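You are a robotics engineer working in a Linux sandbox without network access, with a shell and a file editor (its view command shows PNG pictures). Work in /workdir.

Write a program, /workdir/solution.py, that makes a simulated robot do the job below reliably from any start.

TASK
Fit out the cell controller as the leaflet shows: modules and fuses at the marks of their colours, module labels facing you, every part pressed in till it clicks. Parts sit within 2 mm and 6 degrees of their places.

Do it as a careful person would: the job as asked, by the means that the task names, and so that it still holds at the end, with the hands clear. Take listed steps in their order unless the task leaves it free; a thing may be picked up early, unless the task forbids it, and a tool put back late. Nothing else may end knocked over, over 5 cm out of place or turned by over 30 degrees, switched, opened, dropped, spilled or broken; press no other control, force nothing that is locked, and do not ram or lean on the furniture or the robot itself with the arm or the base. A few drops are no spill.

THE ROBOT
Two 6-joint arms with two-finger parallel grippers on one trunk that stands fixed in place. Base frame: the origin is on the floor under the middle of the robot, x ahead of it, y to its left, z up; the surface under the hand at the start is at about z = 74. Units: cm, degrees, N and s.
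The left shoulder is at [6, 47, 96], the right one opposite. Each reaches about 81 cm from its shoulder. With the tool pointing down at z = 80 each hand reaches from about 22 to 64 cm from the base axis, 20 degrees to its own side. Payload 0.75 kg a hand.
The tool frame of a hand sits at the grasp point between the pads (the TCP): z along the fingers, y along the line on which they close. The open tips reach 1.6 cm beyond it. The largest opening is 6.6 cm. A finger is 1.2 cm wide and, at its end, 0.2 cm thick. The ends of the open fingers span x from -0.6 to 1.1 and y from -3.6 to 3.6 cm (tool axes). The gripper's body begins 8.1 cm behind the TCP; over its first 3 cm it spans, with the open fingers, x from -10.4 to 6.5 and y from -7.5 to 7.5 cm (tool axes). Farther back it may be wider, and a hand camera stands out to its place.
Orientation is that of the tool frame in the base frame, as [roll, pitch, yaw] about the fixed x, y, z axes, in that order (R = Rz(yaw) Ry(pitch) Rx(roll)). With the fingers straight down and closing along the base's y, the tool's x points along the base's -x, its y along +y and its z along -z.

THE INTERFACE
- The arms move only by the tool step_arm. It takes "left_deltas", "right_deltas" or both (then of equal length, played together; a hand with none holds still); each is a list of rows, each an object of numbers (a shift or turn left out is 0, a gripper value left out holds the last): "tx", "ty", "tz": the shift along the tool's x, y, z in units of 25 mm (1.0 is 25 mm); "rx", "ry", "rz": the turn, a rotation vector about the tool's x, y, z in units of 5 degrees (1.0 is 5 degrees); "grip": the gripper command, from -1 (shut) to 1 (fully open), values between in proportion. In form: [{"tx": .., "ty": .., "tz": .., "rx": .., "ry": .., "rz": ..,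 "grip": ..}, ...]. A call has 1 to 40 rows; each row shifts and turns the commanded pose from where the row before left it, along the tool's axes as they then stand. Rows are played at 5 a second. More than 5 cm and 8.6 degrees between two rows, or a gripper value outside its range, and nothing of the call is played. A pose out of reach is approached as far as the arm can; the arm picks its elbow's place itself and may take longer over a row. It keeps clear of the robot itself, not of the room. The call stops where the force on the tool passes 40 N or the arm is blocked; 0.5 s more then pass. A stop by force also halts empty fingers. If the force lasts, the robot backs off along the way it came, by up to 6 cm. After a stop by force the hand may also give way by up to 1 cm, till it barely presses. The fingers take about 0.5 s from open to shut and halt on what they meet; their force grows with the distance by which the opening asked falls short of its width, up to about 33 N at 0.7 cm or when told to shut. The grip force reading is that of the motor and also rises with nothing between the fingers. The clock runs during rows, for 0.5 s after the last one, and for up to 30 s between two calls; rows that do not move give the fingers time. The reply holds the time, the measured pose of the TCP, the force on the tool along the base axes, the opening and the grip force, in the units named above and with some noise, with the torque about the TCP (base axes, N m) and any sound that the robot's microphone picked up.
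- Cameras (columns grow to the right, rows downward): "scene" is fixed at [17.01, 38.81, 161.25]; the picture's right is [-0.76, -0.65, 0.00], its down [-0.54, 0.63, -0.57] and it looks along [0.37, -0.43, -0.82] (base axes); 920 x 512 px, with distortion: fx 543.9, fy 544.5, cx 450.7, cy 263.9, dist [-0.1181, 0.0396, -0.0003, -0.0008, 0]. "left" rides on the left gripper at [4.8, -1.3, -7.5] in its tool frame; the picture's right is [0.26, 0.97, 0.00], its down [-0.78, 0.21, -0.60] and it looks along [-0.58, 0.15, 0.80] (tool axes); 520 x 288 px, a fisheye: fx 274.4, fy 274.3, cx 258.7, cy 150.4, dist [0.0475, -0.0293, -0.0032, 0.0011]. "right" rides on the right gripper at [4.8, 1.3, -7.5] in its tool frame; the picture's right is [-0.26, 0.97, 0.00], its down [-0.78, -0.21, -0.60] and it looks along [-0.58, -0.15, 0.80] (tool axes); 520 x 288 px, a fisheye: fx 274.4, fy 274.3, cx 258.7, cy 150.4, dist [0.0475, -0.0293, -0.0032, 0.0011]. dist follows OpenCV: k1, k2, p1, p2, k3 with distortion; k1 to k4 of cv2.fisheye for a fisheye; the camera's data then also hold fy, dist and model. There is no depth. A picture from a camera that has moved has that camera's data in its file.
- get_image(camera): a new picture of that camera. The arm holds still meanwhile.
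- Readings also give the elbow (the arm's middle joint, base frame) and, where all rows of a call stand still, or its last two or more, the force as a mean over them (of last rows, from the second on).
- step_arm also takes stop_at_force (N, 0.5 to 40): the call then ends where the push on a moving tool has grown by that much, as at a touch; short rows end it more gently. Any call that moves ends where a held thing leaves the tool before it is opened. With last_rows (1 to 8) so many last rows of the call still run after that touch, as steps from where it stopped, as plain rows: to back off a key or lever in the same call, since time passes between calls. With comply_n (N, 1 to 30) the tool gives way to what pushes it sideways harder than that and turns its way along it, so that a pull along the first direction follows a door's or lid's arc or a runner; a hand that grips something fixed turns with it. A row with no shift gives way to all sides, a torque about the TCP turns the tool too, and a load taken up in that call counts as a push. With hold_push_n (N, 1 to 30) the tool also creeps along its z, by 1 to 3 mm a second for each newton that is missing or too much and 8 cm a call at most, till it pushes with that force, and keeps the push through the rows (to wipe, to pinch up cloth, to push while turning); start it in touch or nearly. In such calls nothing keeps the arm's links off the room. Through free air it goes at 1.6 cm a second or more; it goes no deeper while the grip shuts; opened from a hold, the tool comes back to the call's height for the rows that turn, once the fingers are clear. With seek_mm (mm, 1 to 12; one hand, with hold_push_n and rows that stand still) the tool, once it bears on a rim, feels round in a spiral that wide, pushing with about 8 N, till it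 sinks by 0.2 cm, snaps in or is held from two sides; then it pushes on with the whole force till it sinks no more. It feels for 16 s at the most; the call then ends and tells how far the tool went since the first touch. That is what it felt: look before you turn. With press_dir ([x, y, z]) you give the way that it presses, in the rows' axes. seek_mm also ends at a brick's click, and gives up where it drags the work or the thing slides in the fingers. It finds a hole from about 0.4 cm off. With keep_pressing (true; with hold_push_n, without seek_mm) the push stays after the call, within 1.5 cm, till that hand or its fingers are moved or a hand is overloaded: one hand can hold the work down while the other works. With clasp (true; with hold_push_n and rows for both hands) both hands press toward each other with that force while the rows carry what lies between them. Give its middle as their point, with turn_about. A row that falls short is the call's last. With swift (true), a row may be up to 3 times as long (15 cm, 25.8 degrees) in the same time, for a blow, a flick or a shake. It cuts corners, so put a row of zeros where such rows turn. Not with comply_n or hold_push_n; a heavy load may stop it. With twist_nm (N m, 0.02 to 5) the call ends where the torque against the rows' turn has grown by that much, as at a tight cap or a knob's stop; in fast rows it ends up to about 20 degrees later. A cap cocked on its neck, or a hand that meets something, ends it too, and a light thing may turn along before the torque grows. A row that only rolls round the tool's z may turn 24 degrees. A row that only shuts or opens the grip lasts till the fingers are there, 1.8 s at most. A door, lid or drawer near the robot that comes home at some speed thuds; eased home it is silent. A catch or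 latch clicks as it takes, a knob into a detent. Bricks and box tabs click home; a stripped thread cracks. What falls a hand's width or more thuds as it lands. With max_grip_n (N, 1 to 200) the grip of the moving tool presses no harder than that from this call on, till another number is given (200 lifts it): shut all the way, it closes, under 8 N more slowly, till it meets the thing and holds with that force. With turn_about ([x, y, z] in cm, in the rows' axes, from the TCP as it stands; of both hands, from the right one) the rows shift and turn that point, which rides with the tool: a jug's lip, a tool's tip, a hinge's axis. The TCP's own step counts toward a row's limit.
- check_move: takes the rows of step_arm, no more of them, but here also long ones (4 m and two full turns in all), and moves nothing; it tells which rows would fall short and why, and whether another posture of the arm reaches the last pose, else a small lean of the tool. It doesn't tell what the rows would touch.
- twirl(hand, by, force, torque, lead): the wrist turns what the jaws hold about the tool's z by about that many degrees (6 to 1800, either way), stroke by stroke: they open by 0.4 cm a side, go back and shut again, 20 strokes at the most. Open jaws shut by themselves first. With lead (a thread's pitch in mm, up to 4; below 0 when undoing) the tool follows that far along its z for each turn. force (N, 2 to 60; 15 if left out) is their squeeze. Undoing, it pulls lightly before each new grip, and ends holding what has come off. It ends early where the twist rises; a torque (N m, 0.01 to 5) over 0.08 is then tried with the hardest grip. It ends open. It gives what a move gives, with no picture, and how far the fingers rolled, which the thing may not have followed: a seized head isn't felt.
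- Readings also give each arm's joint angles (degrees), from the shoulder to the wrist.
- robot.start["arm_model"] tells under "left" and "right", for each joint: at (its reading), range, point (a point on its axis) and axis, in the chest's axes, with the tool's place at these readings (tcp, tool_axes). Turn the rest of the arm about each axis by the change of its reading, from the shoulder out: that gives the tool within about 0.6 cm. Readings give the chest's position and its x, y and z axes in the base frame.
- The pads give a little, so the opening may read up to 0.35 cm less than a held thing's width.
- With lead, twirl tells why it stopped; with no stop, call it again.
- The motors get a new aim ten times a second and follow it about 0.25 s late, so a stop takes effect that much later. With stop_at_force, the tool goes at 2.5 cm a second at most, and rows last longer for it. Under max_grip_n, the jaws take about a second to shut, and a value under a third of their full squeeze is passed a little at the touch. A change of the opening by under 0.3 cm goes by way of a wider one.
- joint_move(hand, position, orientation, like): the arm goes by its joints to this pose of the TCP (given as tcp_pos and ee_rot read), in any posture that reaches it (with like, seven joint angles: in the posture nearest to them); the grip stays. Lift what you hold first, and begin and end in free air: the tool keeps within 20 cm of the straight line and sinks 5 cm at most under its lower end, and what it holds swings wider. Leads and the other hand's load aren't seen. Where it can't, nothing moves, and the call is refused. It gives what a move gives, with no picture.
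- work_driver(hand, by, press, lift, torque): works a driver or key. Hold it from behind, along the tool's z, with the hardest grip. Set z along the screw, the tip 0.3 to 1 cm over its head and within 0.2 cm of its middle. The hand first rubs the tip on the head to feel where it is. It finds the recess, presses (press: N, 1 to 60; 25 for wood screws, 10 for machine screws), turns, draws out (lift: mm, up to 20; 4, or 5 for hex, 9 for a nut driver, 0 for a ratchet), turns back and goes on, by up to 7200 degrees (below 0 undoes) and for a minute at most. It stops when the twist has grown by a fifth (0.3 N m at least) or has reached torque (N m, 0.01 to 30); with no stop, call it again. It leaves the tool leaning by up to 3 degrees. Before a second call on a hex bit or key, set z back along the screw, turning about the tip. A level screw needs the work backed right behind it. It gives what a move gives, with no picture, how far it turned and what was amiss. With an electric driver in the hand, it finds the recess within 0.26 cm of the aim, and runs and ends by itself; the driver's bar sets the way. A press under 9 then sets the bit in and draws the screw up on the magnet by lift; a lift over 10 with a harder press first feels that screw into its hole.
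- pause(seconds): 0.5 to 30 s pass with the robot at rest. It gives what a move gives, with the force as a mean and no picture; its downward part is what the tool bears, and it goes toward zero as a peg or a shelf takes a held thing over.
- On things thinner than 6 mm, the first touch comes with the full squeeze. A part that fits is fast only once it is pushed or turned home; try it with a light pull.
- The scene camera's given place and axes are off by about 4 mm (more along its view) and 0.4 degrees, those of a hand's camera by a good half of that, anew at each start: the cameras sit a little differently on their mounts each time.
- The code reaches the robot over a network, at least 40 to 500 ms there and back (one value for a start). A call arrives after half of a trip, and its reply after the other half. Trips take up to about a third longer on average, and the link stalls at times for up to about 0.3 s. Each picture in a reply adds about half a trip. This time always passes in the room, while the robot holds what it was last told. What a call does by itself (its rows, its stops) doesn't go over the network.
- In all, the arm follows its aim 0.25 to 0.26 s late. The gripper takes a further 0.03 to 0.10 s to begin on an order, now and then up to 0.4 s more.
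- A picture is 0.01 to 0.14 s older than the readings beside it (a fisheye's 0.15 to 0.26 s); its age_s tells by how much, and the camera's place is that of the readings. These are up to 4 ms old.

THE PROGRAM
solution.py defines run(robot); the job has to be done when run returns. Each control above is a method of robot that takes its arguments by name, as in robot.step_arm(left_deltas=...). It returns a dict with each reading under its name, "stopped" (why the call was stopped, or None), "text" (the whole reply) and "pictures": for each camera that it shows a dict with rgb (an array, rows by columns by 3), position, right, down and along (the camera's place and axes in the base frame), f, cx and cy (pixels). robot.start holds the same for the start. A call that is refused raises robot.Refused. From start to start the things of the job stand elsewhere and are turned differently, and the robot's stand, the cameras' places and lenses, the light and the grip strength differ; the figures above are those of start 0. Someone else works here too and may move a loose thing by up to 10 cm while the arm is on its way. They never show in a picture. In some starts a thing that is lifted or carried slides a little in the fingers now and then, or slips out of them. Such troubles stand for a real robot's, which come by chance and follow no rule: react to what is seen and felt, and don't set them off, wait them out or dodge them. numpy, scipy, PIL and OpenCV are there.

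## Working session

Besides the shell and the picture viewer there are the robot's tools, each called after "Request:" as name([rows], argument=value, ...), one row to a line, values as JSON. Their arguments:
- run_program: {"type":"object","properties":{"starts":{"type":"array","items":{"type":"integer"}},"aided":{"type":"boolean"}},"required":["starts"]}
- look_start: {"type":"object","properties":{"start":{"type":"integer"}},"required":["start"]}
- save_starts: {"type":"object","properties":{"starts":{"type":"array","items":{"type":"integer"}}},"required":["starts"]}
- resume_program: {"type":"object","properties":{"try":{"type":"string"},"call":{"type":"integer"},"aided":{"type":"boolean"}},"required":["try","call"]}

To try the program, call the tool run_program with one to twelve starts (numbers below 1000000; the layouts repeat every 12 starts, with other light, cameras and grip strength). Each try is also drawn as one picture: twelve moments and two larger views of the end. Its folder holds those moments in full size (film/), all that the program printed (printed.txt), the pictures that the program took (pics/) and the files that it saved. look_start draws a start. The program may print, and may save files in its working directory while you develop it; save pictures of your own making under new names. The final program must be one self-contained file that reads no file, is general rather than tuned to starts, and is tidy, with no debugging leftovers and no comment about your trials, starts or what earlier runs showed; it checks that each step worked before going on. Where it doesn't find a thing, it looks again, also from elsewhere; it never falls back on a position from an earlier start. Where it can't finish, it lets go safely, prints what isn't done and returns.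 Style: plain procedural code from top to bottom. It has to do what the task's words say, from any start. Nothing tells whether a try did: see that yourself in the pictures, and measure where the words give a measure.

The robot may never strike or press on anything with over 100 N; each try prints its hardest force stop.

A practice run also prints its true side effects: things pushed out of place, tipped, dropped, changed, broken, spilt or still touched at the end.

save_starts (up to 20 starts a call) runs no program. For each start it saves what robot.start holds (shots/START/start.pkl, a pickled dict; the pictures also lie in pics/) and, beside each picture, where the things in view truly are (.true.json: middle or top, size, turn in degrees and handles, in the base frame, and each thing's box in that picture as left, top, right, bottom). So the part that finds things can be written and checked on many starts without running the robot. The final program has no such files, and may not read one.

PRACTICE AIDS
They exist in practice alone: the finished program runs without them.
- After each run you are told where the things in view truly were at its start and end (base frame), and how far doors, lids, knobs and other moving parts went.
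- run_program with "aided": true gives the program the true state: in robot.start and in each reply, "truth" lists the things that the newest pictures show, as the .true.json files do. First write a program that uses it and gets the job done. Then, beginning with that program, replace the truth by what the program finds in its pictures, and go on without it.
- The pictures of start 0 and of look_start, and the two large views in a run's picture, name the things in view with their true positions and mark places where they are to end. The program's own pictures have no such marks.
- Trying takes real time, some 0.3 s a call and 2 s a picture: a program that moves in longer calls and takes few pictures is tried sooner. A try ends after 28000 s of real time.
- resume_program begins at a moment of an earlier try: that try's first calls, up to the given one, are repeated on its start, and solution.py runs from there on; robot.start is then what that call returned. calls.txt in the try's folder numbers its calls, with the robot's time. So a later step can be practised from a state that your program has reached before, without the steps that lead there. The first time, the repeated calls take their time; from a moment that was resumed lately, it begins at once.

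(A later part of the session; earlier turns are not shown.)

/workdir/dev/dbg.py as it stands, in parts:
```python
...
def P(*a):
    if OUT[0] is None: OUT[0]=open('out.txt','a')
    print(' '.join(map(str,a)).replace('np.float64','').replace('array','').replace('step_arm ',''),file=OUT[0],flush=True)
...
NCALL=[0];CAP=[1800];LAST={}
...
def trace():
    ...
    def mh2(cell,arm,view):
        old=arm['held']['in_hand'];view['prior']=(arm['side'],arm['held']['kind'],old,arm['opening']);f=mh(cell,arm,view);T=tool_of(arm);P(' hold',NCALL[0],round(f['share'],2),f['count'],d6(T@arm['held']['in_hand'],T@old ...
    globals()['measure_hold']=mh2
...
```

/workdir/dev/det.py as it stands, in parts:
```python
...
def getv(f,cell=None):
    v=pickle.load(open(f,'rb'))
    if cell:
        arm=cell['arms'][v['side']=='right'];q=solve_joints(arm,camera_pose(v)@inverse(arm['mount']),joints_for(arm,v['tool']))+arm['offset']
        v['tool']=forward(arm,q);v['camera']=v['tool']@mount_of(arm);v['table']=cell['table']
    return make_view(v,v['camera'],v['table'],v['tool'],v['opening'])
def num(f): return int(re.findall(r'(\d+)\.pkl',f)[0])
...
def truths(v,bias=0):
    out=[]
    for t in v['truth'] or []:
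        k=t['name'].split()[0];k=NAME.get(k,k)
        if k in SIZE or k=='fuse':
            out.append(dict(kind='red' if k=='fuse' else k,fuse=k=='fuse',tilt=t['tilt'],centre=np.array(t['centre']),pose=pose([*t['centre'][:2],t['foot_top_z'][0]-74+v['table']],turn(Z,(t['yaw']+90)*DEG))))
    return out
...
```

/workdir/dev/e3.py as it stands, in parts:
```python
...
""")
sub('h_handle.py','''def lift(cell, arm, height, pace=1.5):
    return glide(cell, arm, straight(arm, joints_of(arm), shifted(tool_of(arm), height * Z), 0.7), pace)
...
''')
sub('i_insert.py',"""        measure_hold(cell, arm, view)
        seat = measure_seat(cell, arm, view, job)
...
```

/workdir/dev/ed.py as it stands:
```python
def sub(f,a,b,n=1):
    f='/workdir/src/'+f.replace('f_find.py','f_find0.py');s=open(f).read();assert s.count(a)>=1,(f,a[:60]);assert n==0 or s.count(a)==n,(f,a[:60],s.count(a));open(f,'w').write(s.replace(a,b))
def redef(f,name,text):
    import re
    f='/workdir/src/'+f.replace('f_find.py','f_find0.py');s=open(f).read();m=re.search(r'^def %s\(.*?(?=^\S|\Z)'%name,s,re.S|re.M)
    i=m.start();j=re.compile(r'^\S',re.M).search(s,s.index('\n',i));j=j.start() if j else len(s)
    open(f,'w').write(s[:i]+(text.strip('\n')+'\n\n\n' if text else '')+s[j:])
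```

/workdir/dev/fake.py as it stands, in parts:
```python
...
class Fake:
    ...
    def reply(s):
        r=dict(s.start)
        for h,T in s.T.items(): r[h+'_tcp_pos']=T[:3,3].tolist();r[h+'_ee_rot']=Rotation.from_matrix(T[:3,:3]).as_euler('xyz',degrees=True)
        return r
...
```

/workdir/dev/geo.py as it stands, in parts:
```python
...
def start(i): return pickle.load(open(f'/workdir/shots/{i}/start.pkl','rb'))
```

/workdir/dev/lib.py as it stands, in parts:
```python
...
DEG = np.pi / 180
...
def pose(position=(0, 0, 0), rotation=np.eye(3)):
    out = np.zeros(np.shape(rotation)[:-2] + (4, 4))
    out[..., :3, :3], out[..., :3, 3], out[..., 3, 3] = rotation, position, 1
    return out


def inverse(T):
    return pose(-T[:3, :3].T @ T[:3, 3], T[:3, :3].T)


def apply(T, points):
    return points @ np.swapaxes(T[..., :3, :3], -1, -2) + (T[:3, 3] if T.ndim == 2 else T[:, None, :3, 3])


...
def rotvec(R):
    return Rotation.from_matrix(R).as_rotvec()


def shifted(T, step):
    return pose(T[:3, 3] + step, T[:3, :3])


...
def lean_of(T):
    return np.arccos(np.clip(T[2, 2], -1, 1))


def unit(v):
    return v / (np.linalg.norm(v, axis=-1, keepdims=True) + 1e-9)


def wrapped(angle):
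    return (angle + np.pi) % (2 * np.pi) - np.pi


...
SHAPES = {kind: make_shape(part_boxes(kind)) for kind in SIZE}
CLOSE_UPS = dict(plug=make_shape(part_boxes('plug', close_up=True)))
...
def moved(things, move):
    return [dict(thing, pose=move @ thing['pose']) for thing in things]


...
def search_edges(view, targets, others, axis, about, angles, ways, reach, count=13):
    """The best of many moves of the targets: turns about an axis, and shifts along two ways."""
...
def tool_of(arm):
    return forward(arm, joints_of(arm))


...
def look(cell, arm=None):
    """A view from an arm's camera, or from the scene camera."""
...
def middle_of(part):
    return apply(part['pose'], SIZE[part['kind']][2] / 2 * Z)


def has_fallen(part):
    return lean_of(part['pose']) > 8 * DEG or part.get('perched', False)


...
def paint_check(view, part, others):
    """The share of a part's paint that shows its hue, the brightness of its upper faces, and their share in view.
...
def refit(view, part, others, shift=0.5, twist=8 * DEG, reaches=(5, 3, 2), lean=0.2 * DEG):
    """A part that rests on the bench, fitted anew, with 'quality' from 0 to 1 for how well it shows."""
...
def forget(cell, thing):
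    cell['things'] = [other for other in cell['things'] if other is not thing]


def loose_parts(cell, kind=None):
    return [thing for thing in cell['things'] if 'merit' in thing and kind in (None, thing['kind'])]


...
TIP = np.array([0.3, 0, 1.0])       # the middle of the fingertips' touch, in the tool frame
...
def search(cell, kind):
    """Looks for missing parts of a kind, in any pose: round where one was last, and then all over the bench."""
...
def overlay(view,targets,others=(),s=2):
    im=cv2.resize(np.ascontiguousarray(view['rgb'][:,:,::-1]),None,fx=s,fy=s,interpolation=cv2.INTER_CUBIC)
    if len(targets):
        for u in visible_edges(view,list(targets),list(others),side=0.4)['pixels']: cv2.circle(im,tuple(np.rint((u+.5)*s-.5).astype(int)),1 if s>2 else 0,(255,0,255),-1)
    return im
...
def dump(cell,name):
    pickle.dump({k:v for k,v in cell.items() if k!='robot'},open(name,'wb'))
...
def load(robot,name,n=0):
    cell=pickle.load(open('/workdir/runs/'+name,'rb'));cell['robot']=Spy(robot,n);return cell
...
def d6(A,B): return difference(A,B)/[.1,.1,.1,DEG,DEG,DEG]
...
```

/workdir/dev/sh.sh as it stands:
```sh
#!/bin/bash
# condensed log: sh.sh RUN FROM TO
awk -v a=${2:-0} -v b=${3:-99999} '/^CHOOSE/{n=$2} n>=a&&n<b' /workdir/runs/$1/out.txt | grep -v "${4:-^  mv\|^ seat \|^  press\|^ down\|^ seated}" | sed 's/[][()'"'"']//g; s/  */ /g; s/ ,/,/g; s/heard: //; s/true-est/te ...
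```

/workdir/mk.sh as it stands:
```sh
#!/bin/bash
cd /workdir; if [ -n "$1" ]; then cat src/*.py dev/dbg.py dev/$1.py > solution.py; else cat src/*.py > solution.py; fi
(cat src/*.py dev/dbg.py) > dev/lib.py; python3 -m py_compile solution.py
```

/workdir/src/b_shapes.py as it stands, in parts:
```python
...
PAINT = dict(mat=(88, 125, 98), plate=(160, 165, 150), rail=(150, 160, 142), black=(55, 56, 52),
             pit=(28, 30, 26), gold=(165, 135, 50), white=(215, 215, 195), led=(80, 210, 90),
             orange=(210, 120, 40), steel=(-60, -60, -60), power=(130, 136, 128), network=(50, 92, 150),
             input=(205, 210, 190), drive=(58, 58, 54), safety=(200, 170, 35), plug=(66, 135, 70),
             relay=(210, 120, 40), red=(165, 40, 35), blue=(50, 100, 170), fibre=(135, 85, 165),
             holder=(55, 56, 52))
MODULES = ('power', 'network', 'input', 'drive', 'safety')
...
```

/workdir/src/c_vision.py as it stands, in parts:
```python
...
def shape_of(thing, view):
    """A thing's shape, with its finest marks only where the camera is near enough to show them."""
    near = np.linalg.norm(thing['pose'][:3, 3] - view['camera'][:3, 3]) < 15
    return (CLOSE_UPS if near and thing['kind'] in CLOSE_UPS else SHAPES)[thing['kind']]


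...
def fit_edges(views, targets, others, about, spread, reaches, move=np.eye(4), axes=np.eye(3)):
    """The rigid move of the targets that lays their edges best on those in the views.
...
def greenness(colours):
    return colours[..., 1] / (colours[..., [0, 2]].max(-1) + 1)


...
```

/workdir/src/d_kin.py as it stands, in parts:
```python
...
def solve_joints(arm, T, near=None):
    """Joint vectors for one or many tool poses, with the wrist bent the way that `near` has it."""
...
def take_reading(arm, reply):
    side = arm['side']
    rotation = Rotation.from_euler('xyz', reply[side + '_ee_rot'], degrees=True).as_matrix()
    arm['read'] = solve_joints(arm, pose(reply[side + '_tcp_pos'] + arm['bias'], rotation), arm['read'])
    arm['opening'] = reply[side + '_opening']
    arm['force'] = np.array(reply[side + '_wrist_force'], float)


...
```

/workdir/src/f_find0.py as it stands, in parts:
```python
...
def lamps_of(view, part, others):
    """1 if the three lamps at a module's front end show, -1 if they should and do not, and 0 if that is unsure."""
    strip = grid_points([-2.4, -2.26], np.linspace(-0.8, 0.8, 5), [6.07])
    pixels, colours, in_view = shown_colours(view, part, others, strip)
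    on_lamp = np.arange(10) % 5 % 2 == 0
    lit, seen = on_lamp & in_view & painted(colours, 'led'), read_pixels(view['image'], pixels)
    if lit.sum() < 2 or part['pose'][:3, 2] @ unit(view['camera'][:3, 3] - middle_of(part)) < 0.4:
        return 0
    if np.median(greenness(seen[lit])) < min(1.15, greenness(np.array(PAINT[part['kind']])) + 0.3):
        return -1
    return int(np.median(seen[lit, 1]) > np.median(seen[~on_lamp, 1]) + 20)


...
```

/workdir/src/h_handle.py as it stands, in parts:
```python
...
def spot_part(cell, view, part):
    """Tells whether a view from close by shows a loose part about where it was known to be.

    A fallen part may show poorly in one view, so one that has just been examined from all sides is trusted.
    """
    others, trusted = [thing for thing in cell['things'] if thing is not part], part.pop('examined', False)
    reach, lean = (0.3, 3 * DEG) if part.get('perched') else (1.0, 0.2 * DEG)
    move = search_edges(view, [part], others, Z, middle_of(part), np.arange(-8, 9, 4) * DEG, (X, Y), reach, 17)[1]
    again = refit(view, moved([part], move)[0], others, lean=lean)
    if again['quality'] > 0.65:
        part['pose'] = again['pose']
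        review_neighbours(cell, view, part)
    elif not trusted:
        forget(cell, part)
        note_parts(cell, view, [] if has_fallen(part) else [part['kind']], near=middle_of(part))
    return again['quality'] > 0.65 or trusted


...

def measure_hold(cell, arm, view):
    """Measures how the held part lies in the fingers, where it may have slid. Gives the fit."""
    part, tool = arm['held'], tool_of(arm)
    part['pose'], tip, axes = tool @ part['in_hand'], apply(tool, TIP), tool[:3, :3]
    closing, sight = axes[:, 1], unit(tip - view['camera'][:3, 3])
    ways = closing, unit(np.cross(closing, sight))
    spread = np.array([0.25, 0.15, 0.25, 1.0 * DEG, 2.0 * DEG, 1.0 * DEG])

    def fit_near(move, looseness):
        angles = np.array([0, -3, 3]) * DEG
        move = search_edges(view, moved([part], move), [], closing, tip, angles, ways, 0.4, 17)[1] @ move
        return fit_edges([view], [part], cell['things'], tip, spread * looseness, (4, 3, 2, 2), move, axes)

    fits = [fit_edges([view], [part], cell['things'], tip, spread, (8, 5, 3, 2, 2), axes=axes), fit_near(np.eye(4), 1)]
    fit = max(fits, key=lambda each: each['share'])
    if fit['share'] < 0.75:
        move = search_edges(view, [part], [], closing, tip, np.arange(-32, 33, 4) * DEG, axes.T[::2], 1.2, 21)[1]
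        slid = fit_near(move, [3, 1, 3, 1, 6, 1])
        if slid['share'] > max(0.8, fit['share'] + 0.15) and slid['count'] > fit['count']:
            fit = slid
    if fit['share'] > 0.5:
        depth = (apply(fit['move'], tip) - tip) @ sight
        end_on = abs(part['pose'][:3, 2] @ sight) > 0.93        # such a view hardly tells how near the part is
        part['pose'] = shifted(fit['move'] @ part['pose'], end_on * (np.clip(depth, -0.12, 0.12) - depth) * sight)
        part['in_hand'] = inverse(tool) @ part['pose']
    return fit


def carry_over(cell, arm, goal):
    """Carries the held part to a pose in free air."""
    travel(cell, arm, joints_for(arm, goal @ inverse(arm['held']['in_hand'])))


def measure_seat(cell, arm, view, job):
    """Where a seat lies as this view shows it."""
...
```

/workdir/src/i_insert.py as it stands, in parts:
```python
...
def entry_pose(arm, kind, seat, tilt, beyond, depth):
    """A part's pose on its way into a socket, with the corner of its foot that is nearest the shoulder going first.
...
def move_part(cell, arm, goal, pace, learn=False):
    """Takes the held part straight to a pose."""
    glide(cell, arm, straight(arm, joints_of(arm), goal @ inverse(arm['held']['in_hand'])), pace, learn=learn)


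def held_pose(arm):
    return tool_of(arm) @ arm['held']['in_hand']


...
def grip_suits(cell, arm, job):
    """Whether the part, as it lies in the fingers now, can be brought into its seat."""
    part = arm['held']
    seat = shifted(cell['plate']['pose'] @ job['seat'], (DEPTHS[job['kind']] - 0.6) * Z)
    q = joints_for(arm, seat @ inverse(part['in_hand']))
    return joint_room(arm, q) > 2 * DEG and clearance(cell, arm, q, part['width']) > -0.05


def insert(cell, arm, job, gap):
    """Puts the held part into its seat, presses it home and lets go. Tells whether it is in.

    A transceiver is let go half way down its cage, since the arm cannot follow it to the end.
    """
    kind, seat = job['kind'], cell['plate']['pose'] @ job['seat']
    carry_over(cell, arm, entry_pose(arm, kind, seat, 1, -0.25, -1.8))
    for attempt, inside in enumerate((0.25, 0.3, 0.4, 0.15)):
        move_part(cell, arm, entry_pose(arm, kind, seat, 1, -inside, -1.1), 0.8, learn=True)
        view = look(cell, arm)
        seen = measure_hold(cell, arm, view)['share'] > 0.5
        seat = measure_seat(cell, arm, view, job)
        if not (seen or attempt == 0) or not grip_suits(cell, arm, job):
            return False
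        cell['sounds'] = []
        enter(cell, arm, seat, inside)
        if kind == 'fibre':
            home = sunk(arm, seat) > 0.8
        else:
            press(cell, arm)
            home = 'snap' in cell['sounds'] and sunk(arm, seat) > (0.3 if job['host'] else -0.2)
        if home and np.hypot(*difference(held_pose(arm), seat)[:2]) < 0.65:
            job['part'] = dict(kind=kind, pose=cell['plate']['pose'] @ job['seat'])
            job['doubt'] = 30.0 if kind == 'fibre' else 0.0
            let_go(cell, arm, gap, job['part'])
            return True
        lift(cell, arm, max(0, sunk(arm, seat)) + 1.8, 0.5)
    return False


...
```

```bash
cd /workdir/dev; export OMP_NUM_THREADS=1 OPENBLAS_NUM_THREADS=1; cat > sp.py <<'EOF'
from det import *
import lib
def one(run):
    res=[];L=open(f'/workdir/runs/{run}/out.txt').read().split('\n');last=None
    for l in L:
        if l.startswith('CHOOSE'): last=l
        if l.startswith(' spot'):
            n=int(l.split()[1]);c=int(last.split()[1]);cell=pickle.load(open(f'/workdir/runs/{run}/cell{c}.pkl','rb'));v=getv(f'/workdir/runs/{run}/v{n}.pkl')
            tip=apply(v['tool'],TIP);kind=re.search(r"\('(\w+)'",last).group(1)
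            A=re.findall(r'\(\[([^\]]*)\]\)',last);pos=np.array([float(x) for x in A[2].split(',')])
            part=min(loose_parts(cell,kind),key=lambda p:np.linalg.norm(p['pose'][:3,3]-pos))
            if has_fallen(part): continue
            others=[t for t in cell['things'] if t is not part];out=[]
            for cu in ([0,1] if kind=='plug' else [0]):
                lib.shape_of=lambda t,view:(CLOSE_UPS if cu and t['kind'] in CLOSE_UPS else SHAPES)[t['kind']]
                move=search_edges(v,[part],others,Z,middle_of(part),np.arange(-8,9,4)*DEG,(X,Y),1.0,17)[1]
                a=refit(v,moved([part],move)[0],others);T=[t for t in truths(v)]
                t=min(T,key=lambda t:np.linalg.norm(t['centre']-middle_of(a))) if T else None
                d=np.linalg.norm((t['centre']-middle_of(a))[:2]) if t else 9
                res.append((run,n,kind+'*'*cu,a['quality'],a['count'],d,np.linalg.norm(part['pose'][:3,3]-v['camera'][:3,3]),paint_check(v,a,others)[0],a['lamps']))
    return res
if __name__=='__main__':
    R=sum(Pool(2).map(one,[f'025_start{i}' for i in range(36,48)]),[]);pickle.dump(R,open('sp.pkl','wb'))
    for k in sorted({r[2] for r in R}):
        G=np.array([r[3:] for r in R if r[2]==k]);ok=G[:,2]<.9
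        print(k,len(G),'q',np.sort(G[ok,0])[:5],np.median(G[ok,0]).round(2),'n',np.median(G[:,1]),'dist',np.percentile(G[:,3],[0,50,100]),'share',np.sort(G[ok,4])[:3],'wrong',G[~ok,0])
EOF
python3 sp.py
```

```text
blue 14 q [0.8  0.84 0.86 0.89 0.89] 0.95 n 31.0 dist [16.8  17.57 17.98] share [1. 1. 1.] wrong [0.77 0.   0.  ]
drive 21 q [0.17 0.66 0.67 0.68 0.7 ] 0.81 n 258.0 dist [16.12 16.83 17.8 ] share [0.64 0.93 0.99] wrong [0.82 0.  ]
fibre 37 q [0.65 0.68 0.69 0.69 0.69] 0.85 n 86.0 dist [14.85 15.93 17.12] share [0.98 1.   1.  ] wrong [0.8  0.74 0.83]
input 22 q [0.   0.83 0.84 0.84 0.85] 0.89 n 331.0 dist [16.09 16.84 17.65] share [0.99 1.   1.  ] wrong []
network 21 q [0.85 0.88 0.91 0.91 0.91] 0.93 n 265.0 dist [16.54 17.07 17.97] share [0.85 0.86 0.87] wrong [0.92]
plug 64 q [0.62 0.62 0.63 0.64 0.65] 0.92 n 68.0 dist [16.08 17.46 18.74] share [1. 1. 1.] wrong [0.95 0.89 0.85 0.83 0.92 0.94 0.   0.  ]
plug* 64 q [0.69 0.72 0.73 0.73 0.73] 0.91 n 113.0 dist [16.08 17.46 18.74] share [1. 1. 1.] wrong [0.93 0.89 0.88 0.92 0.97 0.   0.  ]
power 13 q [0.81 0.82 0.83 0.84 0.87] 0.91 n 351.0 dist [16.06 16.86 17.5 ] share [0.99 1.   1.  ] wrong []
red 13 q [0.78 0.79 0.8  0.8  0.83] 0.84 n 31.0 dist [16.95 17.55 18.16] share [0.94 0.96 0.98] wrong [0.91]
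relay 38 q [0.63 0.74 0.76 0.79 0.8 ] 0.96 n 62.0 dist [16.12 17.6  18.2 ] share [0.86 0.95 0.98] wrong [0.97 0.97]
safety 23 q [0.   0.7  0.75 0.8  0.81] 0.87 n 318.0 dist [14.97 16.71 17.37] share [0.37 0.97 0.97] wrong []
```

```bash
cd /workdir/dev; export OMP_NUM_THREADS=1 OPENBLAS_NUM_THREADS=1; cat > t.py <<'EOF'
from det import *
R=pickle.load(open('sp.pkl','rb'));print([r for r in R if r[3]<.6])
ims=[]
for run,c,n,kind in (('025_start37',188,191,'input'),('025_start44',248,251,'drive'),('025_start44',0,335,'safety'),('025_start47',228,231,'drive')):
    if not c: c=max(num(f) for f in glob.glob(f'/workdir/runs/{run}/cell*.pkl') if num(f)<n)
    cell=pickle.load(open(f'/workdir/runs/{run}/cell{c}.pkl','rb'));v=getv(f'/workdir/runs/{run}/v{n}.pkl');part=loose_parts(cell,kind)[0]
    others=[t for t in cell['things'] if t is not part]
    move=search_edges(v,[part],others,Z,middle_of(part),np.arange(-8,9,4)*DEG,(X,Y),1.0,17)[1]
    a=refit(v,moved([part],move)[0],others);print(kind,{k:a[k] for k in('quality','count','brightness','lamps')},paint_check(v,a,others))
    ims.append(overlay(v,[a],others,2)[:576,150:850])
cv2.imwrite('/workdir/v/a.png',np.vstack([np.hstack(ims[:2]),np.hstack(ims[2:])]))
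EOF
rm -f ../v/a.png; python3 t.py; cd ..; dev/sh.sh 025_start44 290 360 | cut -c1-200
```

```text
[('025_start37', 191, 'input', 0.0, 382, np.float64(0.25395067091340867), np.float64(16.571650412905893), np.float32(0.99949443), -1), ('025_start44', 251, 'drive', np.float64(0.17468574217903343), 67, np.float64(0.6023032940210398), np.float64(16.119674219190593), np.float32(0.6430533), 1), ('025_start44', 335, 'safety', 0.0, 98, np.float64(0.6732328964545682), np.float64(16.448558779910158), np.float32(0.36982688), -1), ('025_start46', 601, 'blue', 0.0, 0, np.float64(6.032600561793871), np.float64(17.168635258942835), np.float32(0.0), 1), ('025_start46', 603, 'blue', 0.0, 7, np.float64(1.680961707310919), np.float64(17.785462393878714), np.float32(0.46948528), 1), ('025_start47', 231, 'drive', 0.0, 136, np.float64(1.0600939668077924), np.float64(16.865977929269174), np.float32(0.76333416), -1), ('025_start47', 455, 'plug', 0.0, 0, np.float64(6.640948478089109), np.float64(17.642494748893895), np.float32(0.0), 1), ('025_start47', 455, 'plug*', 0.0, 0, np.float64(6.640948478089109), np.float64(17.642494748893895), np.float32(0.0), 1), ('025_start47', 457, 'plug', 0.0, 0, np.float64(5.233717822483386), np.float64(17.773143580044753), np.float32(0.0), 1), ('025_start47', 457, 'plug*', 0.0, 0, np.float64(5.118599390603109), np.float64(17.773143580044753), np.float32(0.0), 1)]
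input {'quality': 0.0, 'count': 382, 'brightness': np.float64(225.00032640237092), 'lamps': -1} (np.float32(0.99949443), np.float64(225.00032640237092), np.float64(1.0))
drive {'quality': np.float64(0.17468574217903343), 'count': 67, 'brightness': np.float64(52.220500342065996), 'lamps': 1} (np.float32(0.6430533), np.float64(52.220500342065996), np.float64(1.0))
safety {'quality': 0.0, 'count': 98, 'brightness': np.float64(190.01967084460216), 'lamps': -1} (np.float32(0.36982688), np.float64(190.01967084460216), np.float64(1.0))
drive {'quality': 0.0, 'count': 136, 'brightness': np.float64(46.55932104039822), 'lamps': -1} (np.float32(0.76333416), np.float64(46.55932104039822), np.float64(1.0))
CHOOSE 304 685.6 16:51 safety module 0.4 safety, right, True, 15, 2.98, 1., 0.3, 0., 0., 4.8, 34.93, -2.75, 73.8, 59.51, -14.43, 75.15, 1.5
 spot 307 True 34.87 -2.76 73.94 -30.5 0.1
 pick 310 True 2.93 -0.02 -0. 4.75
 hold 313 0.18 54 0. 0. 0. 0. 0. 0. 
 # 324 stops so far: 1, the hardest at 40 N | stopped in row 6 right hand: the force on the tool passed its limit at 40 N the readings are from after the stop; the comman
RECOVER 324
 # 325 stops so far: 1, the hardest at 40 N
 # 326 joint_move stops so far: 1, the hardest at 40 N
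 # 327 pop | stops so far: 1, the hardest at 40 N
 hold 328 0.88 328 -23.15 18.71 5.75 19.44 22.33 -0.02 te -5.11 -2.2 -8.22 tilt 29/29
 # 329 stops so far: 1, the hardest at 40 N
 # 330 stops so far: 1, the hardest at 40 N
 # 331 stops so far: 1, the hardest at 40 N
 # 332 stops so far: 1, the hardest at 40 N
 # 333 stops so far: 1, the hardest at 40 N
ASIDE 333
CHOOSE 333 763.7 16:52 safety module 0.4 safety, right, True, 15, 2.98, 1., 0.3, 0., 0., 4.8, 35.65, -6., 73.8, 59.51, -14.43, 75.15, 1.5
 # 334 stops so far: 1, the hardest at 40 N
 spot 335 False 35.65 -6. 73.8 -45.0 0.1
 pick 335 False 5.95 False
 # 336 stops so far: 1, the hardest at 40 N
 # 338 stops so far: 1, the hardest at 40 N
 # 340 stops so far: 1, the hardest at 40 N
 # 342 stops so far: 1, the hardest at 40 N
 # 344 stops so far: 1, the hardest at 40 N
 # 345 stops so far: 1, the hardest at 40 N
 # 347 stops so far: 1, the hardest at 40 N
 examine 348 True 9 guess 36.3 -6.21 76.63 58.5 0.97 36.34, -6.13, 76.59, -1., 0., -0., 58.2, 0.93, np.False_, te -5.44 -5.69 2.12 tilt 90/90
SEARCH 348 safety 18 False 34.16, -4.06, 76.59, -1., 0., -0., 0.93
CHOOSE 348 806.9 16:52 safety module 0.9 safety, right, True, 55, 2.98, 1., 0.3, 0., 0., 5.4, 34.16, -4.06, 76.59, 59.51, -14.43, 75.15, 5.1
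 # 349 stops so far: 1, the hardest at 40 N
 spot 350 True 34.1 -4.15 76.6 -43.1 0.0
 # 351 stops so far: 1, the hardest at 40 N
 # 352 stops so far: 1, the hardest at 40 N
 # 353 stops so far: 1, the hardest at 40 N
 # 354 stops so far: 1, the hardest at 40 N
 # 355 stops so far: 1, the hardest at 40 N
 # 356 stops so far: 1, the hardest at 40 N
 pick 356 True 2.94 0.12 0. 5.27
 # 357 stops so far: 1, the hardest at 40 N
 # 358 stops so far: 1, the hardest at 40 N
 hold 359 0.89 322 0.73 -1.79 0.72 -1.75 -0.68 -0.52 te -6.7 -6.06 2.26 tilt 7/6
 # 360 stops so far: 1, the hardest at 40 N
 # 361 stops so far: 1, the hardest at 40 N
 # 362 stops so far: 1, the hardest at 40 N
 # 363 stops so far: 1, the hardest at 40 N
 # 364 stops so far: 1, the hardest at 40 N
 # 365 stops so far: 1, the hardest at 40 N
 # 366 stops so far: 1, the hardest at 40 N
 # 367 stops so far: 1, the hardest at 40 N
 # 368 stops so far: 1, the hardest at 40 N
 # 369 stops so far: 1, the hardest at 40 N
 # 370 stops so far: 1, the hardest at 40 N
 # 371 stops so far: 1, the hardest at 40 N
 # 372 stops so far: 1, the hardest at 40 N
 hold 373 0.89 304 -2.12 -1.28 -1.74 -0.72 1.27 -0.23 te -5.34 -3.49 -4.22 tilt 8/6
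 # 374 stops so far: 1, the hardest at 40 N
 # 375 stops so far: 1, the hardest at 40 N
 # 376 stops so far: 1, the hardest at 40 N
 # 377 stops so far: 1, the hardest at 40 N
 # 378 stops so far: 1, the hardest at 40 N
 # 379 stops so far: 1, the hardest at 40 N
 # 380 stops so far: 1, the hardest at 40 N
 # 381 stops so far: 1, the hardest at 40 N
 # 382 stops so far: 1, the hardest at 40 N
 # 383 stops so far: 1, the hardest at 40 N
 # 384 stops so far: 1, the hardest at 40 N
 hold 385 0.89 319 -3.49 -0.01 -1.2 -0.35 3.64 0.87 te -5.19 -3.57 -2.7 tilt 9/6
 # 386 stops so far: 1, the hardest at 40 N
 # 387 stops so far: 1, the hardest at 40 N
 # 388 stops so far: 1, the hardest at 40 N
 # 389 stops so far: 1, the hardest at 40 N
 # 390 stops so far: 1, the hardest at 40 N
 # 391 stops so far: 1, the hardest at 40 N
 # 392 stops so far: 1, the hardest at 40 N
 # 393 stops so far: 1, the hardest at 40 N
 # 394 stops so far: 1, the hardest at 40 N
 # 395 stops so far: 1, the hardest at 40 N
 # 396 stops so far: 1, the hardest at 40 N
 hold 397 0.9 296 -3.19 0.16 -1.2 -0.19 3.37 0.87 te -5.06 -3.93 -1.48 tilt 9/7
 # 398 stops so far: 1, the hardest at 40 N
 # 399 stops so far: 1, the hardest at 40 N
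 # 400 stops so far: 1, the hardest at 40 N
 # 401 stops so far: 1, the hardest at 40 N
 # 402 stops so far: 1, the hardest at 40 N
 # 403 stops so far: 1, the hardest at 40 N
 # 404 stops so far: 1, the hardest at 40 N
 # 405 stops so far: 1, the hardest at 40 N
 # 406 snap | stops so far: 1, the hardest at 40 N
 # 407 stops so far: 1, the hardest at 40 N
 # 408 stops so far: 1, the hardest at 40 N
 # 409 stops so far: 1, the hardest at 40 N
 # 410 stops so far: 1, the hardest at 40 N
RESULT safety module True snap 1
 # 411 stops so far: 1, the hardest at 40 N
 # 413 stops so far: 1, the hardest at 40 N
 # 414 stops so far: 1, the hardest at 40 N
 # 415 stops so far: 1, the hardest at 40 N
 # 416 snap | stops so far: 1, the hardest at 40 N
 # 417 stops so far: 1, the hardest at 40 N
REPRESS 417 drive module snap 0
```

View /workdir/v/a.png

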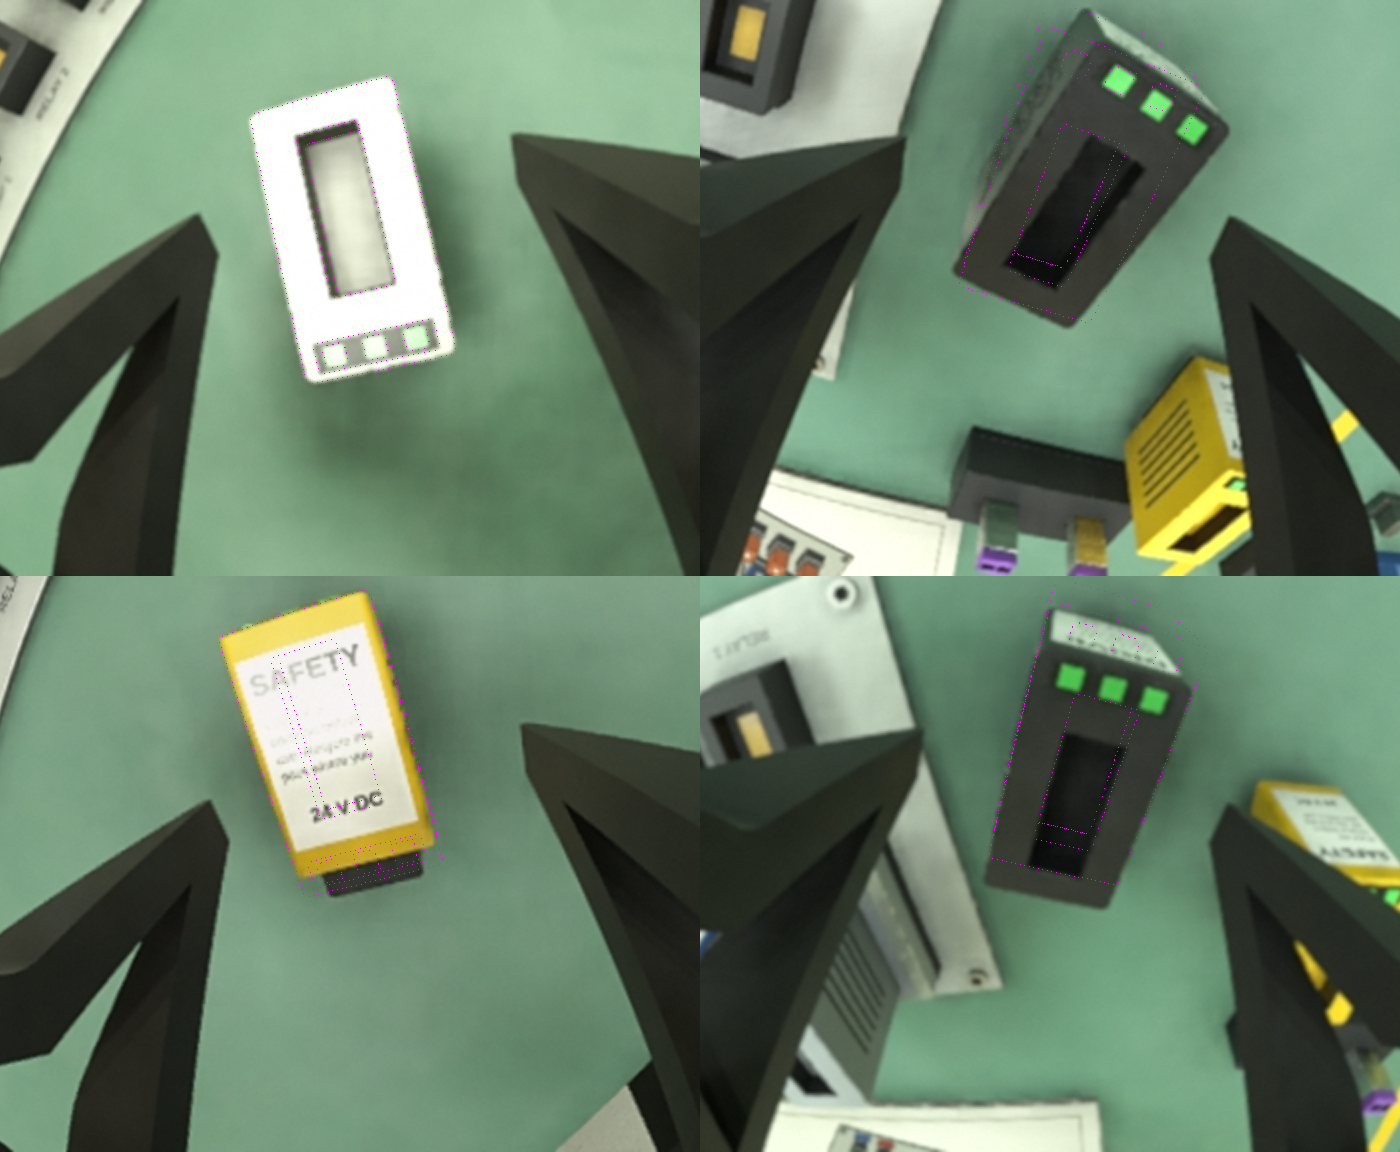

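```bash
cd /workdir; grep -h "^ hold" runs/025_start*/out.txt | awk '{print $3}' | sort -n | head -20 | tr '\n' ' '; grep "^ hold" runs/025_start*/out.txt | awk '$4<0.62' | cut -c1-150; rm -f v/a.png; python3 -c "
import cv2,numpy as np
a=cv2.imread('runs/025_start44/s313.png');cv2.imwrite('v/a.png',a)"; sed -i 's/^            extra=\[l for l in r\[.text.\].split(.\\n.) if l and not l.startswith((/&'"'"'stops so far'"'"',/' dev/dbg.py; grep -n "extra=" dev/dbg.py
```

```text
0.18 0.43 0.46 0.47 0.56 0.59 0.6 0.6 0.61 0.62 0.62 0.63 0.63 0.64 0.64 0.65 0.66 0.66 0.66 0.67 runs/025_start38/out.txt: hold 198 0.59 180 [ 0.44 -3.63  0.58 -3.8  -0.62  0.04] true-est [ 1.68 -2.65 -1.09] tilt 7/5
runs/025_start40/out.txt: hold 281 0.6 18 [-0.26  0.57  0.2   0.3   0.32  0.  ] true-est [ 0.44 -0.16 -0.79] tilt 0/1
runs/025_start42/out.txt: hold 603 0.46 18 [0. 0. 0. 0. 0. 0.] true-est [6.76 2.96 0.91] tilt 11/11
runs/025_start42/out.txt: hold 625 0.6 26 [-0.22 -0.2  -1.1  -0.41 -1.32 -0.45] true-est [6.89 3.21 0.44] tilt 11/12
runs/025_start43/out.txt: hold 635 0.43 12 [0. 0. 0. 0. 0. 0.] true-est [ 4.44 -0.58 -3.1 ] tilt 11/11
runs/025_start44/out.txt: hold 313 0.18 54 [0. 0. 0. 0. 0. 0.] 
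runs/025_start45/out.txt: hold 116 0.56 142 [ 0.37  0.98  1.6   1.1  -0.48 -0.02] true-est [ 4.29  2.19 -2.77] tilt 1/1
runs/025_start45/out.txt: hold 188 0.61 181 [-0.77 -1.09  0.11 -0.8   0.52 -0.22] true-est [ 5.2   4.28 -1.9 ] tilt 7/7
runs/025_start47/out.txt: hold 240 0.47 147 [0. 0. 0. 0. 0. 0.] true-est [-0.05 -3.49  3.53] tilt 2/0
31:            extra=[l for l in r['text'].split('\n') if l and not l.startswith(('stops so far','time_s','left_','right_','chest','left joints','right joints'))]
```

View /workdir/v/a.png

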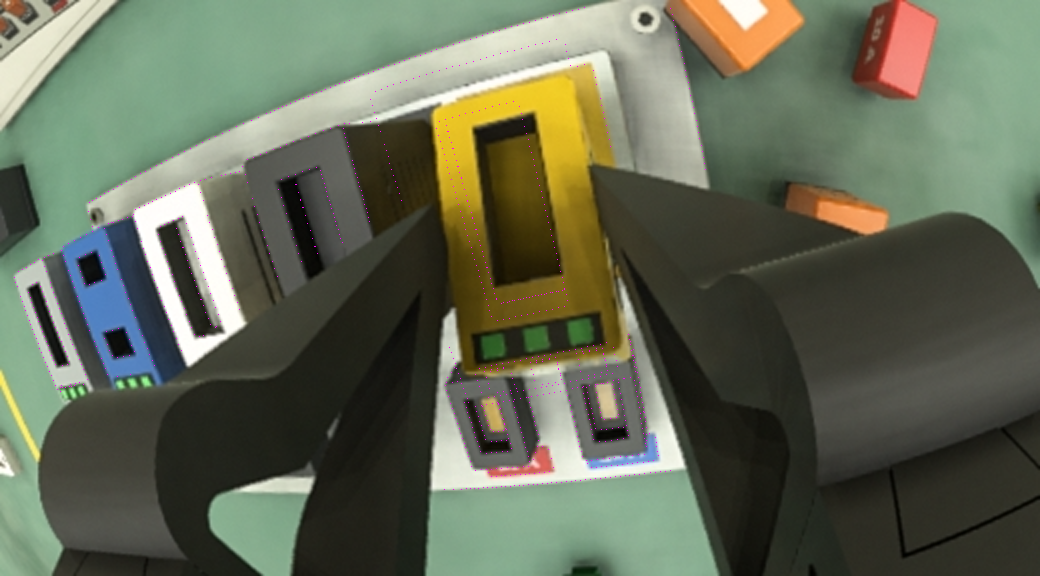

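```bash
cd /workdir/dev; export OMP_NUM_THREADS=1 OPENBLAS_NUM_THREADS=1; cat h1.py | head -40; cat > t.py <<'EOF'
from det import *
v=getv('/workdir/runs/025_start44/s313.pkl');cell=pickle.load(open('/workdir/runs/025_start44/cell304.pkl','rb'))
side,kind,old,op=v['prior'];T=v['tool'];print(op,[t for t in v['truth'] if 'safety' in t['name']]);part=dict(kind=kind,pose=T@old);print(middle_of(part),lean_of(part['pose'])/DEG)
forget(cell,loose_parts(cell,kind)[0])
tip,axes=apply(T,TIP),T[:3,:3];closing=axes[:,1];print(axes)
s,move=search_edges(v,[part],[],closing,tip,np.arange(-32,33,4)*DEG,axes.T[::2],1.2,21);print(s,d6(move@part['pose'],part['pose']),axes.T@(apply(move,tip)-tip))
s,move=search_edges(v,[part],[],closing,tip,np.arange(-32,33,4)*DEG,axes.T[::2],2.2,23);print(s,d6(move@part['pose'],part['pose']),axes.T@(apply(move,tip)-tip))
spread = np.array([0.25, 0.15, 0.25, 1.0 * DEG, 2.0 * DEG, 1.0 * DEG])*[3,1,3,1,6,1]
f=fit_edges([v],[part],cell['things'],tip,spread,(8,5,3,2,2),move,axes);print(f['share'],f['count'],axes.T@(apply(f['move'],tip)-tip),axes.T@rotvec(f['move'][:3,:3])/DEG)
EOF
python3 t.py
```

```text
from det import *
import lib
def one(run):
    cells=sorted(glob.glob(f'/workdir/runs/{run}/cell*.pkl'),key=num);out=[]
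    for f in sorted(glob.glob(f'/workdir/runs/{run}/s[0-9]*.pkl'),key=num):
        v=pickle.load(open(f,'rb'))
        if 'prior' not in v: continue
        cell=pickle.load(open([c for c in cells if num(c)<num(f)][-1],'rb'));side,kind,ih,op=v['prior'];arm=cell['arms'][side=='right']
        v=make_view(v,v['camera'],v['table'],v['tool'],v['opening']);arm['read']=joints_for(arm,v['tool'])-arm['offset']
        arm['held']=dict(kind=kind,in_hand=ih);log=[];fe=lib.fit_edges
        def fe2(*a,**k): r=fe(*a,**k);log.append((round(float(r['share']),2),r['count']));return r
        lib.fit_edges=fe2;r=measure_hold(cell,arm,v);lib.fit_edges=fe
        T=v['tool'];d=d6(T@arm['held']['in_hand'],T@ih);LAST['truth']=v['truth']
        tt=[t for t in v['truth'] or [] if np.linalg.norm(t['centre']-middle_of(arm['held']))<2]
        out.append((run,num(f),kind,log,d,(tt[0]['tilt']-lean_of(arm['held']['pose'])/DEG) if tt else np.nan,(tt[0]['centre']-middle_of(arm['held']))*10 if tt else np.full(3,np.nan),r['share']))
    return out
if __name__=='__main__':
    R=sum(Pool(2).map(one,[f'023_start{i}' for i in range(12,24)]+[f'022_start{i}' for i in(1,2,5,6,7,8)]),[])
    for run in {r[0] for r in R}:
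        b=np.nanmedian([r[6] for r in R if r[0]==run],0)
        for r in R:
            if r[0]==run: r[6][:]-=b
    for k in SIZE:
        G=[r for r in R if r[2]==k]
        if G: print(k,len(G),'share',np.percentile([r[7] for r in G],[0,10,50]),'rms',np.sqrt(np.nanmean([r[6]**2 for r in G],0)),'tilt',np.sqrt(np.nanmean([r[5]**2 for r in G])).round(1))
    for r in R:
        if r[7]<.62 or abs(r[4][3:]).max()>6 or abs(r[4][:3]).max()>4.5 or abs(r[5])>4: print(r[0][9:],r[1],r[2],r[3],r[4].round(0),round(r[5]),r[6].round(0))
2.94 [{'name': 'safety module', 'centre': [57.6, -15.4, 79.5], 'size': [3.0, 5.6, 6.1], 'yaw': -90.0, 'tilt': 27, 'foot_top_z': [75.4, 83.5]}]
[ 59.71 -14.75  80.81] 8.115132503951697
[[ 0.95  0.01  0.32]
 [-0.03 -0.99  0.12]
 [ 0.32 -0.12 -0.94]]
0.493133544921875 [-30.83   0.75  -9.25  -0.38  31.77   3.82] [-0.96 -0.    1.2 ]
0.41068948281777873 [-31.8    1.28 -13.78  -0.38  31.77   3.82] [-1.2 -0.   1.6]
0.7340823970037453 196 [-1.12  0.03  1.4 ] [ -2.51 -32.9    0.91]
```

```bash
cd /workdir/dev; cat > e1.py <<'EOF'
from ed import *
sub('d_kin.py',"""    arm['read'] = solve_joints(arm, pose(reply[side + '_tcp_pos'] + arm['bias'], rotation), arm['read'])
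""","""    arm['read'] = wrapped(solve_joints(arm, pose(reply[side + '_tcp_pos'] + arm['bias'], rotation), arm['read']))
""")
sub('c_vision.py',"view['camera'][:3, 3]) < 15","view['camera'][:3, 3]) < 20")
sub('h_handle.py',"again['quality'] > 0.65","again['quality'] > 0.6",2)
sub('f_find0.py',"""    if np.median(greenness(seen[lit])) < min(1.15, greenness(np.array(PAINT[part['kind']])) + 0.3):
        return -1
    return int(np.median(seen[lit, 1]) > np.median(seen[~on_lamp, 1]) + 20)
""","""    green = np.median(greenness(seen[lit])) > min(1.15, greenness(np.array(PAINT[part['kind']])) + 0.3)
    step = np.median(seen[lit, 1]) - np.median(seen[~on_lamp, 1])
    return int(step > 20) if green else -int(step < 35)
""")
sub('h_handle.py',"""np.arange(-32, 33, 4) * DEG, axes.T[::2], 1.2, 21)[1]""","""np.arange(-40, 41, 4) * DEG, axes.T[::2], 1.5, 25)[1]""")
sub('h_handle.py',"""slid['share'] > max(0.8, fit['share'] + 0.15) and""","""slid['share'] > max(0.8 if fit['share'] > 0.35 else 0.6, fit['share'] + 0.15) and""")
sub('i_insert.py',"""    carry_over(cell, arm, entry_pose(arm, kind, seat, 1, -0.25, -1.8))
    for attempt, inside in enumerate((0.25, 0.3, 0.4, 0.15)):
        move_part(cell, arm, entry_pose(arm, kind, seat, 1, -inside, -1.1), 0.8, learn=True)
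        view = look(cell, arm)
        seen = measure_hold(cell, arm, view)['share'] > 0.5
        seat = measure_seat(cell, arm, view, job)
        if not (seen or attempt == 0) or not grip_suits(cell, arm, job):
            return False
""","""    carry_over(cell, arm, entry_pose(arm, kind, seat, 1, -0.25, -3.2))
    if measure_hold(cell, arm, look(cell, arm))['share'] < 0.3 or not grip_suits(cell, arm, job):
        return False
    move_part(cell, arm, entry_pose(arm, kind, seat, 1, -0.25, -1.8), 1.0, learn=True)
    for inside, least in ((0.25, 0.3), (0.3, 0.5), (0.4, 0.5), (0.15, 0.5)):
        move_part(cell, arm, entry_pose(arm, kind, seat, 1, -inside, -1.1), 0.8, learn=True)
        view = look(cell, arm)
        seen = measure_hold(cell, arm, view)['share'] > least
        seat = measure_seat(cell, arm, view, job)
        if not seen or not grip_suits(cell, arm, job):
            return False
""")
EOF
python3 e1.py; cd ..; ./mk.sh tr; cd dev; export OMP_NUM_THREADS=1 OPENBLAS_NUM_THREADS=1; sed -i "s/\[f'023_start{i}' for i in range(12,24)\]+\[f'022_start{i}' for i in(1,2,5,6,7,8)\]/[f'023_start{i}' for i in range(12,24)]+[f'025_start{i}' for i in range(36,48)]/" h1.py; time python3 h1.py
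```

```text
power 23 share [0.69 0.75 0.83] rms [0.95 1.63 0.78] tilt 1.1
network 24 share [0.74 0.8  0.92] rms [1.06 0.43 0.47] tilt 0.6
input 26 share [0.63 0.76 0.82] rms [0.44 0.95 0.89] tilt 1.4
drive 22 share [0.5  0.61 0.71] rms [0.98 0.92 0.52] tilt 0.9
safety 28 share [0.69 0.73 0.82] rms [1.27 1.21 3.39] tilt 1.0
plug 92 share [0.68 0.88 0.93] rms [0.78 0.73 0.63] tilt 0.7
relay 73 share [0.69 0.76 0.86] rms [0.71 0.63 0.86] tilt 0.7
red 22 share [0.46 0.67 0.87] rms [1.08 0.58 1.28] tilt 0.8
blue 23 share [0.4  0.46 0.84] rms [0.9  0.68 1.01] tilt 1.0
fibre 45 share [0.82 0.87 0.95] rms [0.71 0.77 0.88] tilt 0.7
13 151 network [(0.93, 222), (0.77, 265)] [-6. -0. -4. -0.  7.  1.] 1 [1. 0. 0.]
14 216 drive [(0.5, 137), (0.48, 130), (0.62, 171)] [ 1.  0.  2. -1. -1. -1.] 0 [-1. -1.  0.]
15 665 blue [(0.4, 17), (0.37, 15), (0.31, 19)] [0. 0. 0. 0. 0. 0.] 1 [-0.  0.  1.]
16 618 blue [(0.37, 16), (0.41, 15), (0.57, 26)] [0. 0. 0. 0. 0. 0.] 0 [ 0. -1. -0.]
18 586 red [(0.51, 24), (0.4, 22), (0.55, 32)] [ 1. -0.  0. -0. -1. -0.] -1 [-1.  0. -1.]
20 130 network [(0.44, 111), (0.42, 100), (0.94, 206)] [-10.  -0.  -5.  -1.  12.   1.] 0 [ 1. -1. -1.]
21 243 drive [(0.61, 170), (0.61, 170), (0.61, 171)] [-1. -1.  0. -0.  1.  0.] 1 [1. 1. 1.]
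21 636 blue [(0.76, 35), (0.82, 33)] [-3.  1. -1. -0.  6.  1.] 2 [ 2. -1.  2.]
38 198 drive [(0.42, 120), (0.59, 180), (0.58, 179)] [ 0. -4.  1. -4. -1.  0.] 2 [-2.  2. -0.]
42 603 red [(0.46, 18), (0.46, 18), (0.41, 20)] [0. 0. 0. 0. 0. 0.] 0 [ 0.  0. -1.]
42 625 blue [(0.6, 26), (0.36, 16), (0.4, 18)] [-0. -0. -1. -0. -1. -0.] -1 [ 0.  1. -1.]
43 635 blue [(0.43, 12), (0.36, 10), (0.67, 16)] [0. 0. 0. 0. 0. 0.] 0 [-1.  0.  1.]
44 313 safety [(0.13, 42), (0.18, 54), (0.72, 193)] [-30.  -5.   4.  -2.  33.   2.] -2 [ -3.   3. -15.]
44 442 fibre [(0.47, 35), (0.82, 65)] [ 2.  1. -6.  0. -3. -0.] -1 [ 2.  0. -1.]
45 188 drive [(0.61, 180), (0.61, 181), (0.6, 178)] [-1. -1.  0. -1.  1. -0.] 0 [-0.  1. -0.]
46 612 blue [(0.94, 34), (0.94, 34)] [-3.  1. -1.  0.  6.  1.] 2 [-0.  0.  1.]
real	0m20.864s
user	0m36.366s
sys	0m1.212s
```

```bash
cd /workdir/dev; cat > e1.py <<'EOF'
from ed import *
redef('h_handle.py','measure_hold','''
def measure_hold(cell, arm, view):
    """Measures how the held part lies in the fingers, where it may have slid. Gives the share of its edges found."""
    part, tool = arm['held'], tool_of(arm)
    part['pose'], tip, axes = tool @ part['in_hand'], apply(tool, TIP), tool[:3, :3]
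    closing, sight = axes[:, 1], unit(tip - view['camera'][:3, 3])
    ways = closing, unit(np.cross(closing, sight))
    spread = np.array([0.25, 0.15, 0.25, 1.0 * DEG, 2.0 * DEG, 1.0 * DEG])

    def fit_near(move, looseness):
        angles = np.array([0, -3, 3]) * DEG
        move = search_edges(view, moved([part], move), [], closing, tip, angles, ways, 0.4, 17)[1] @ move
        return fit_edges([view], [part], cell['things'], tip, spread * looseness, (4, 3, 2, 2), move, axes)

    fits = [fit_edges([view], [part], cell['things'], tip, spread, (8, 5, 3, 2, 2), axes=axes), fit_near(np.eye(4), 1)]
    fit = max(fits, key=lambda each: each['share'])
    end_on = abs(part['pose'][:3, 2] @ sight) > 0.93        # such a view hardly tells how near the part is
    if fit['share'] < 0.75:
        move = search_edges(view, [part], [], closing, tip, np.arange(-40, 41, 4) * DEG, axes.T[::2], 1.5, 25)[1]
        slid = fit_near(move, [3, 1, 3, 1, 6, 1])
        least = max(0.8, fit['share'] + 0.15) if fit['share'] > 0.3 else 0.6
        if slid['share'] > least and slid['count'] > fit['count']:
            fit, end_on = slid, end_on and part['kind'] not in MODULES
    if fit['share'] > 0.5:
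        depth = (apply(fit['move'], tip) - tip) @ sight
        part['pose'] = shifted(fit['move'] @ part['pose'], end_on * (np.clip(depth, -0.12, 0.12) - depth) * sight)
        part['in_hand'] = inverse(tool) @ part['pose']
    return fit['share']
''')
sub('i_insert.py',"look(cell, arm))['share'] < 0.3","look(cell, arm)) < 0.3")
sub('i_insert.py',"view)['share'] > least","view) > least")
EOF
python3 e1.py; sed -i "s/round(f\['share'\],2),f\['count'\]/round(f,2)/" dbg.py; sed -i "s/,r\['share'\]))$/,r))/" h1.py
cat > dr2.py <<'EOF'
trace()
import random
FUSE=[None];DROPS=[0]
play0=play
def play(cell,arm,commands):
    if FUSE[0] is not None and arm['held']:
        if len(commands)>=FUSE[0]:
            n=FUSE[0];FUSE[0]=None;DROPS[0]+=1
            if n>0: play0(cell,arm,commands[:n])
            P('DROP',NCALL[0],arm['held']['kind'],held_pose(arm)[:3,3])
            arm['grip']=min(1,arm['held']['width']/3.3-1+.35)
            try: play0(cell,arm,[arm['command']]*3)
            except RuntimeError: pass
            arm['opening']=0
            raise RuntimeError('test drop')
        FUSE[0]-=len(commands)
    play0(cell,arm,commands)
so0=set_opening
def set_opening(cell,arm,opening,rows=3):
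    FUSE[0]=None;so0(cell,arm,opening,rows)
    if opening==0 and DROPS[0]<5 and random.random()<.2: FUSE[0]=random.randint(3,32)
en0=enter
def enter(*a): FUSE[0]=None;en0(*a)
run0=run
def run(robot):
    random.seed(int(abs(robot.start['left_tcp_pos'][0]*1000+robot.start['right_tcp_pos'][1]*100))+int(robot.start['pictures']['left']['rgb'].sum()));run0(robot)
EOF
cd ..; ./mk.sh dr2; cd dev; export OMP_NUM_THREADS=1 OPENBLAS_NUM_THREADS=1; python3 h1.py | grep "^44\|^20\|^13"
```

```text
13 151 network [(0.93, 222), (0.77, 265)] [-6. -0. -4. -0.  7.  1.] 1 [1. 0. 0.]
20 130 network [(0.44, 111), (0.42, 100), (0.94, 206)] [-10.  -0.  -5.  -1.  12.   1.] 0 [ 1. -1. -1.]
44 313 safety [(0.13, 42), (0.18, 54), (0.72, 193)] [-32.  -1. -12.  -2.  33.   2.] -2 [-0. -1.  0.]
44 442 fibre [(0.47, 35), (0.82, 65)] [ 2.  1. -6.  0. -3. -0.] -1 [ 2.  0. -2.]
```

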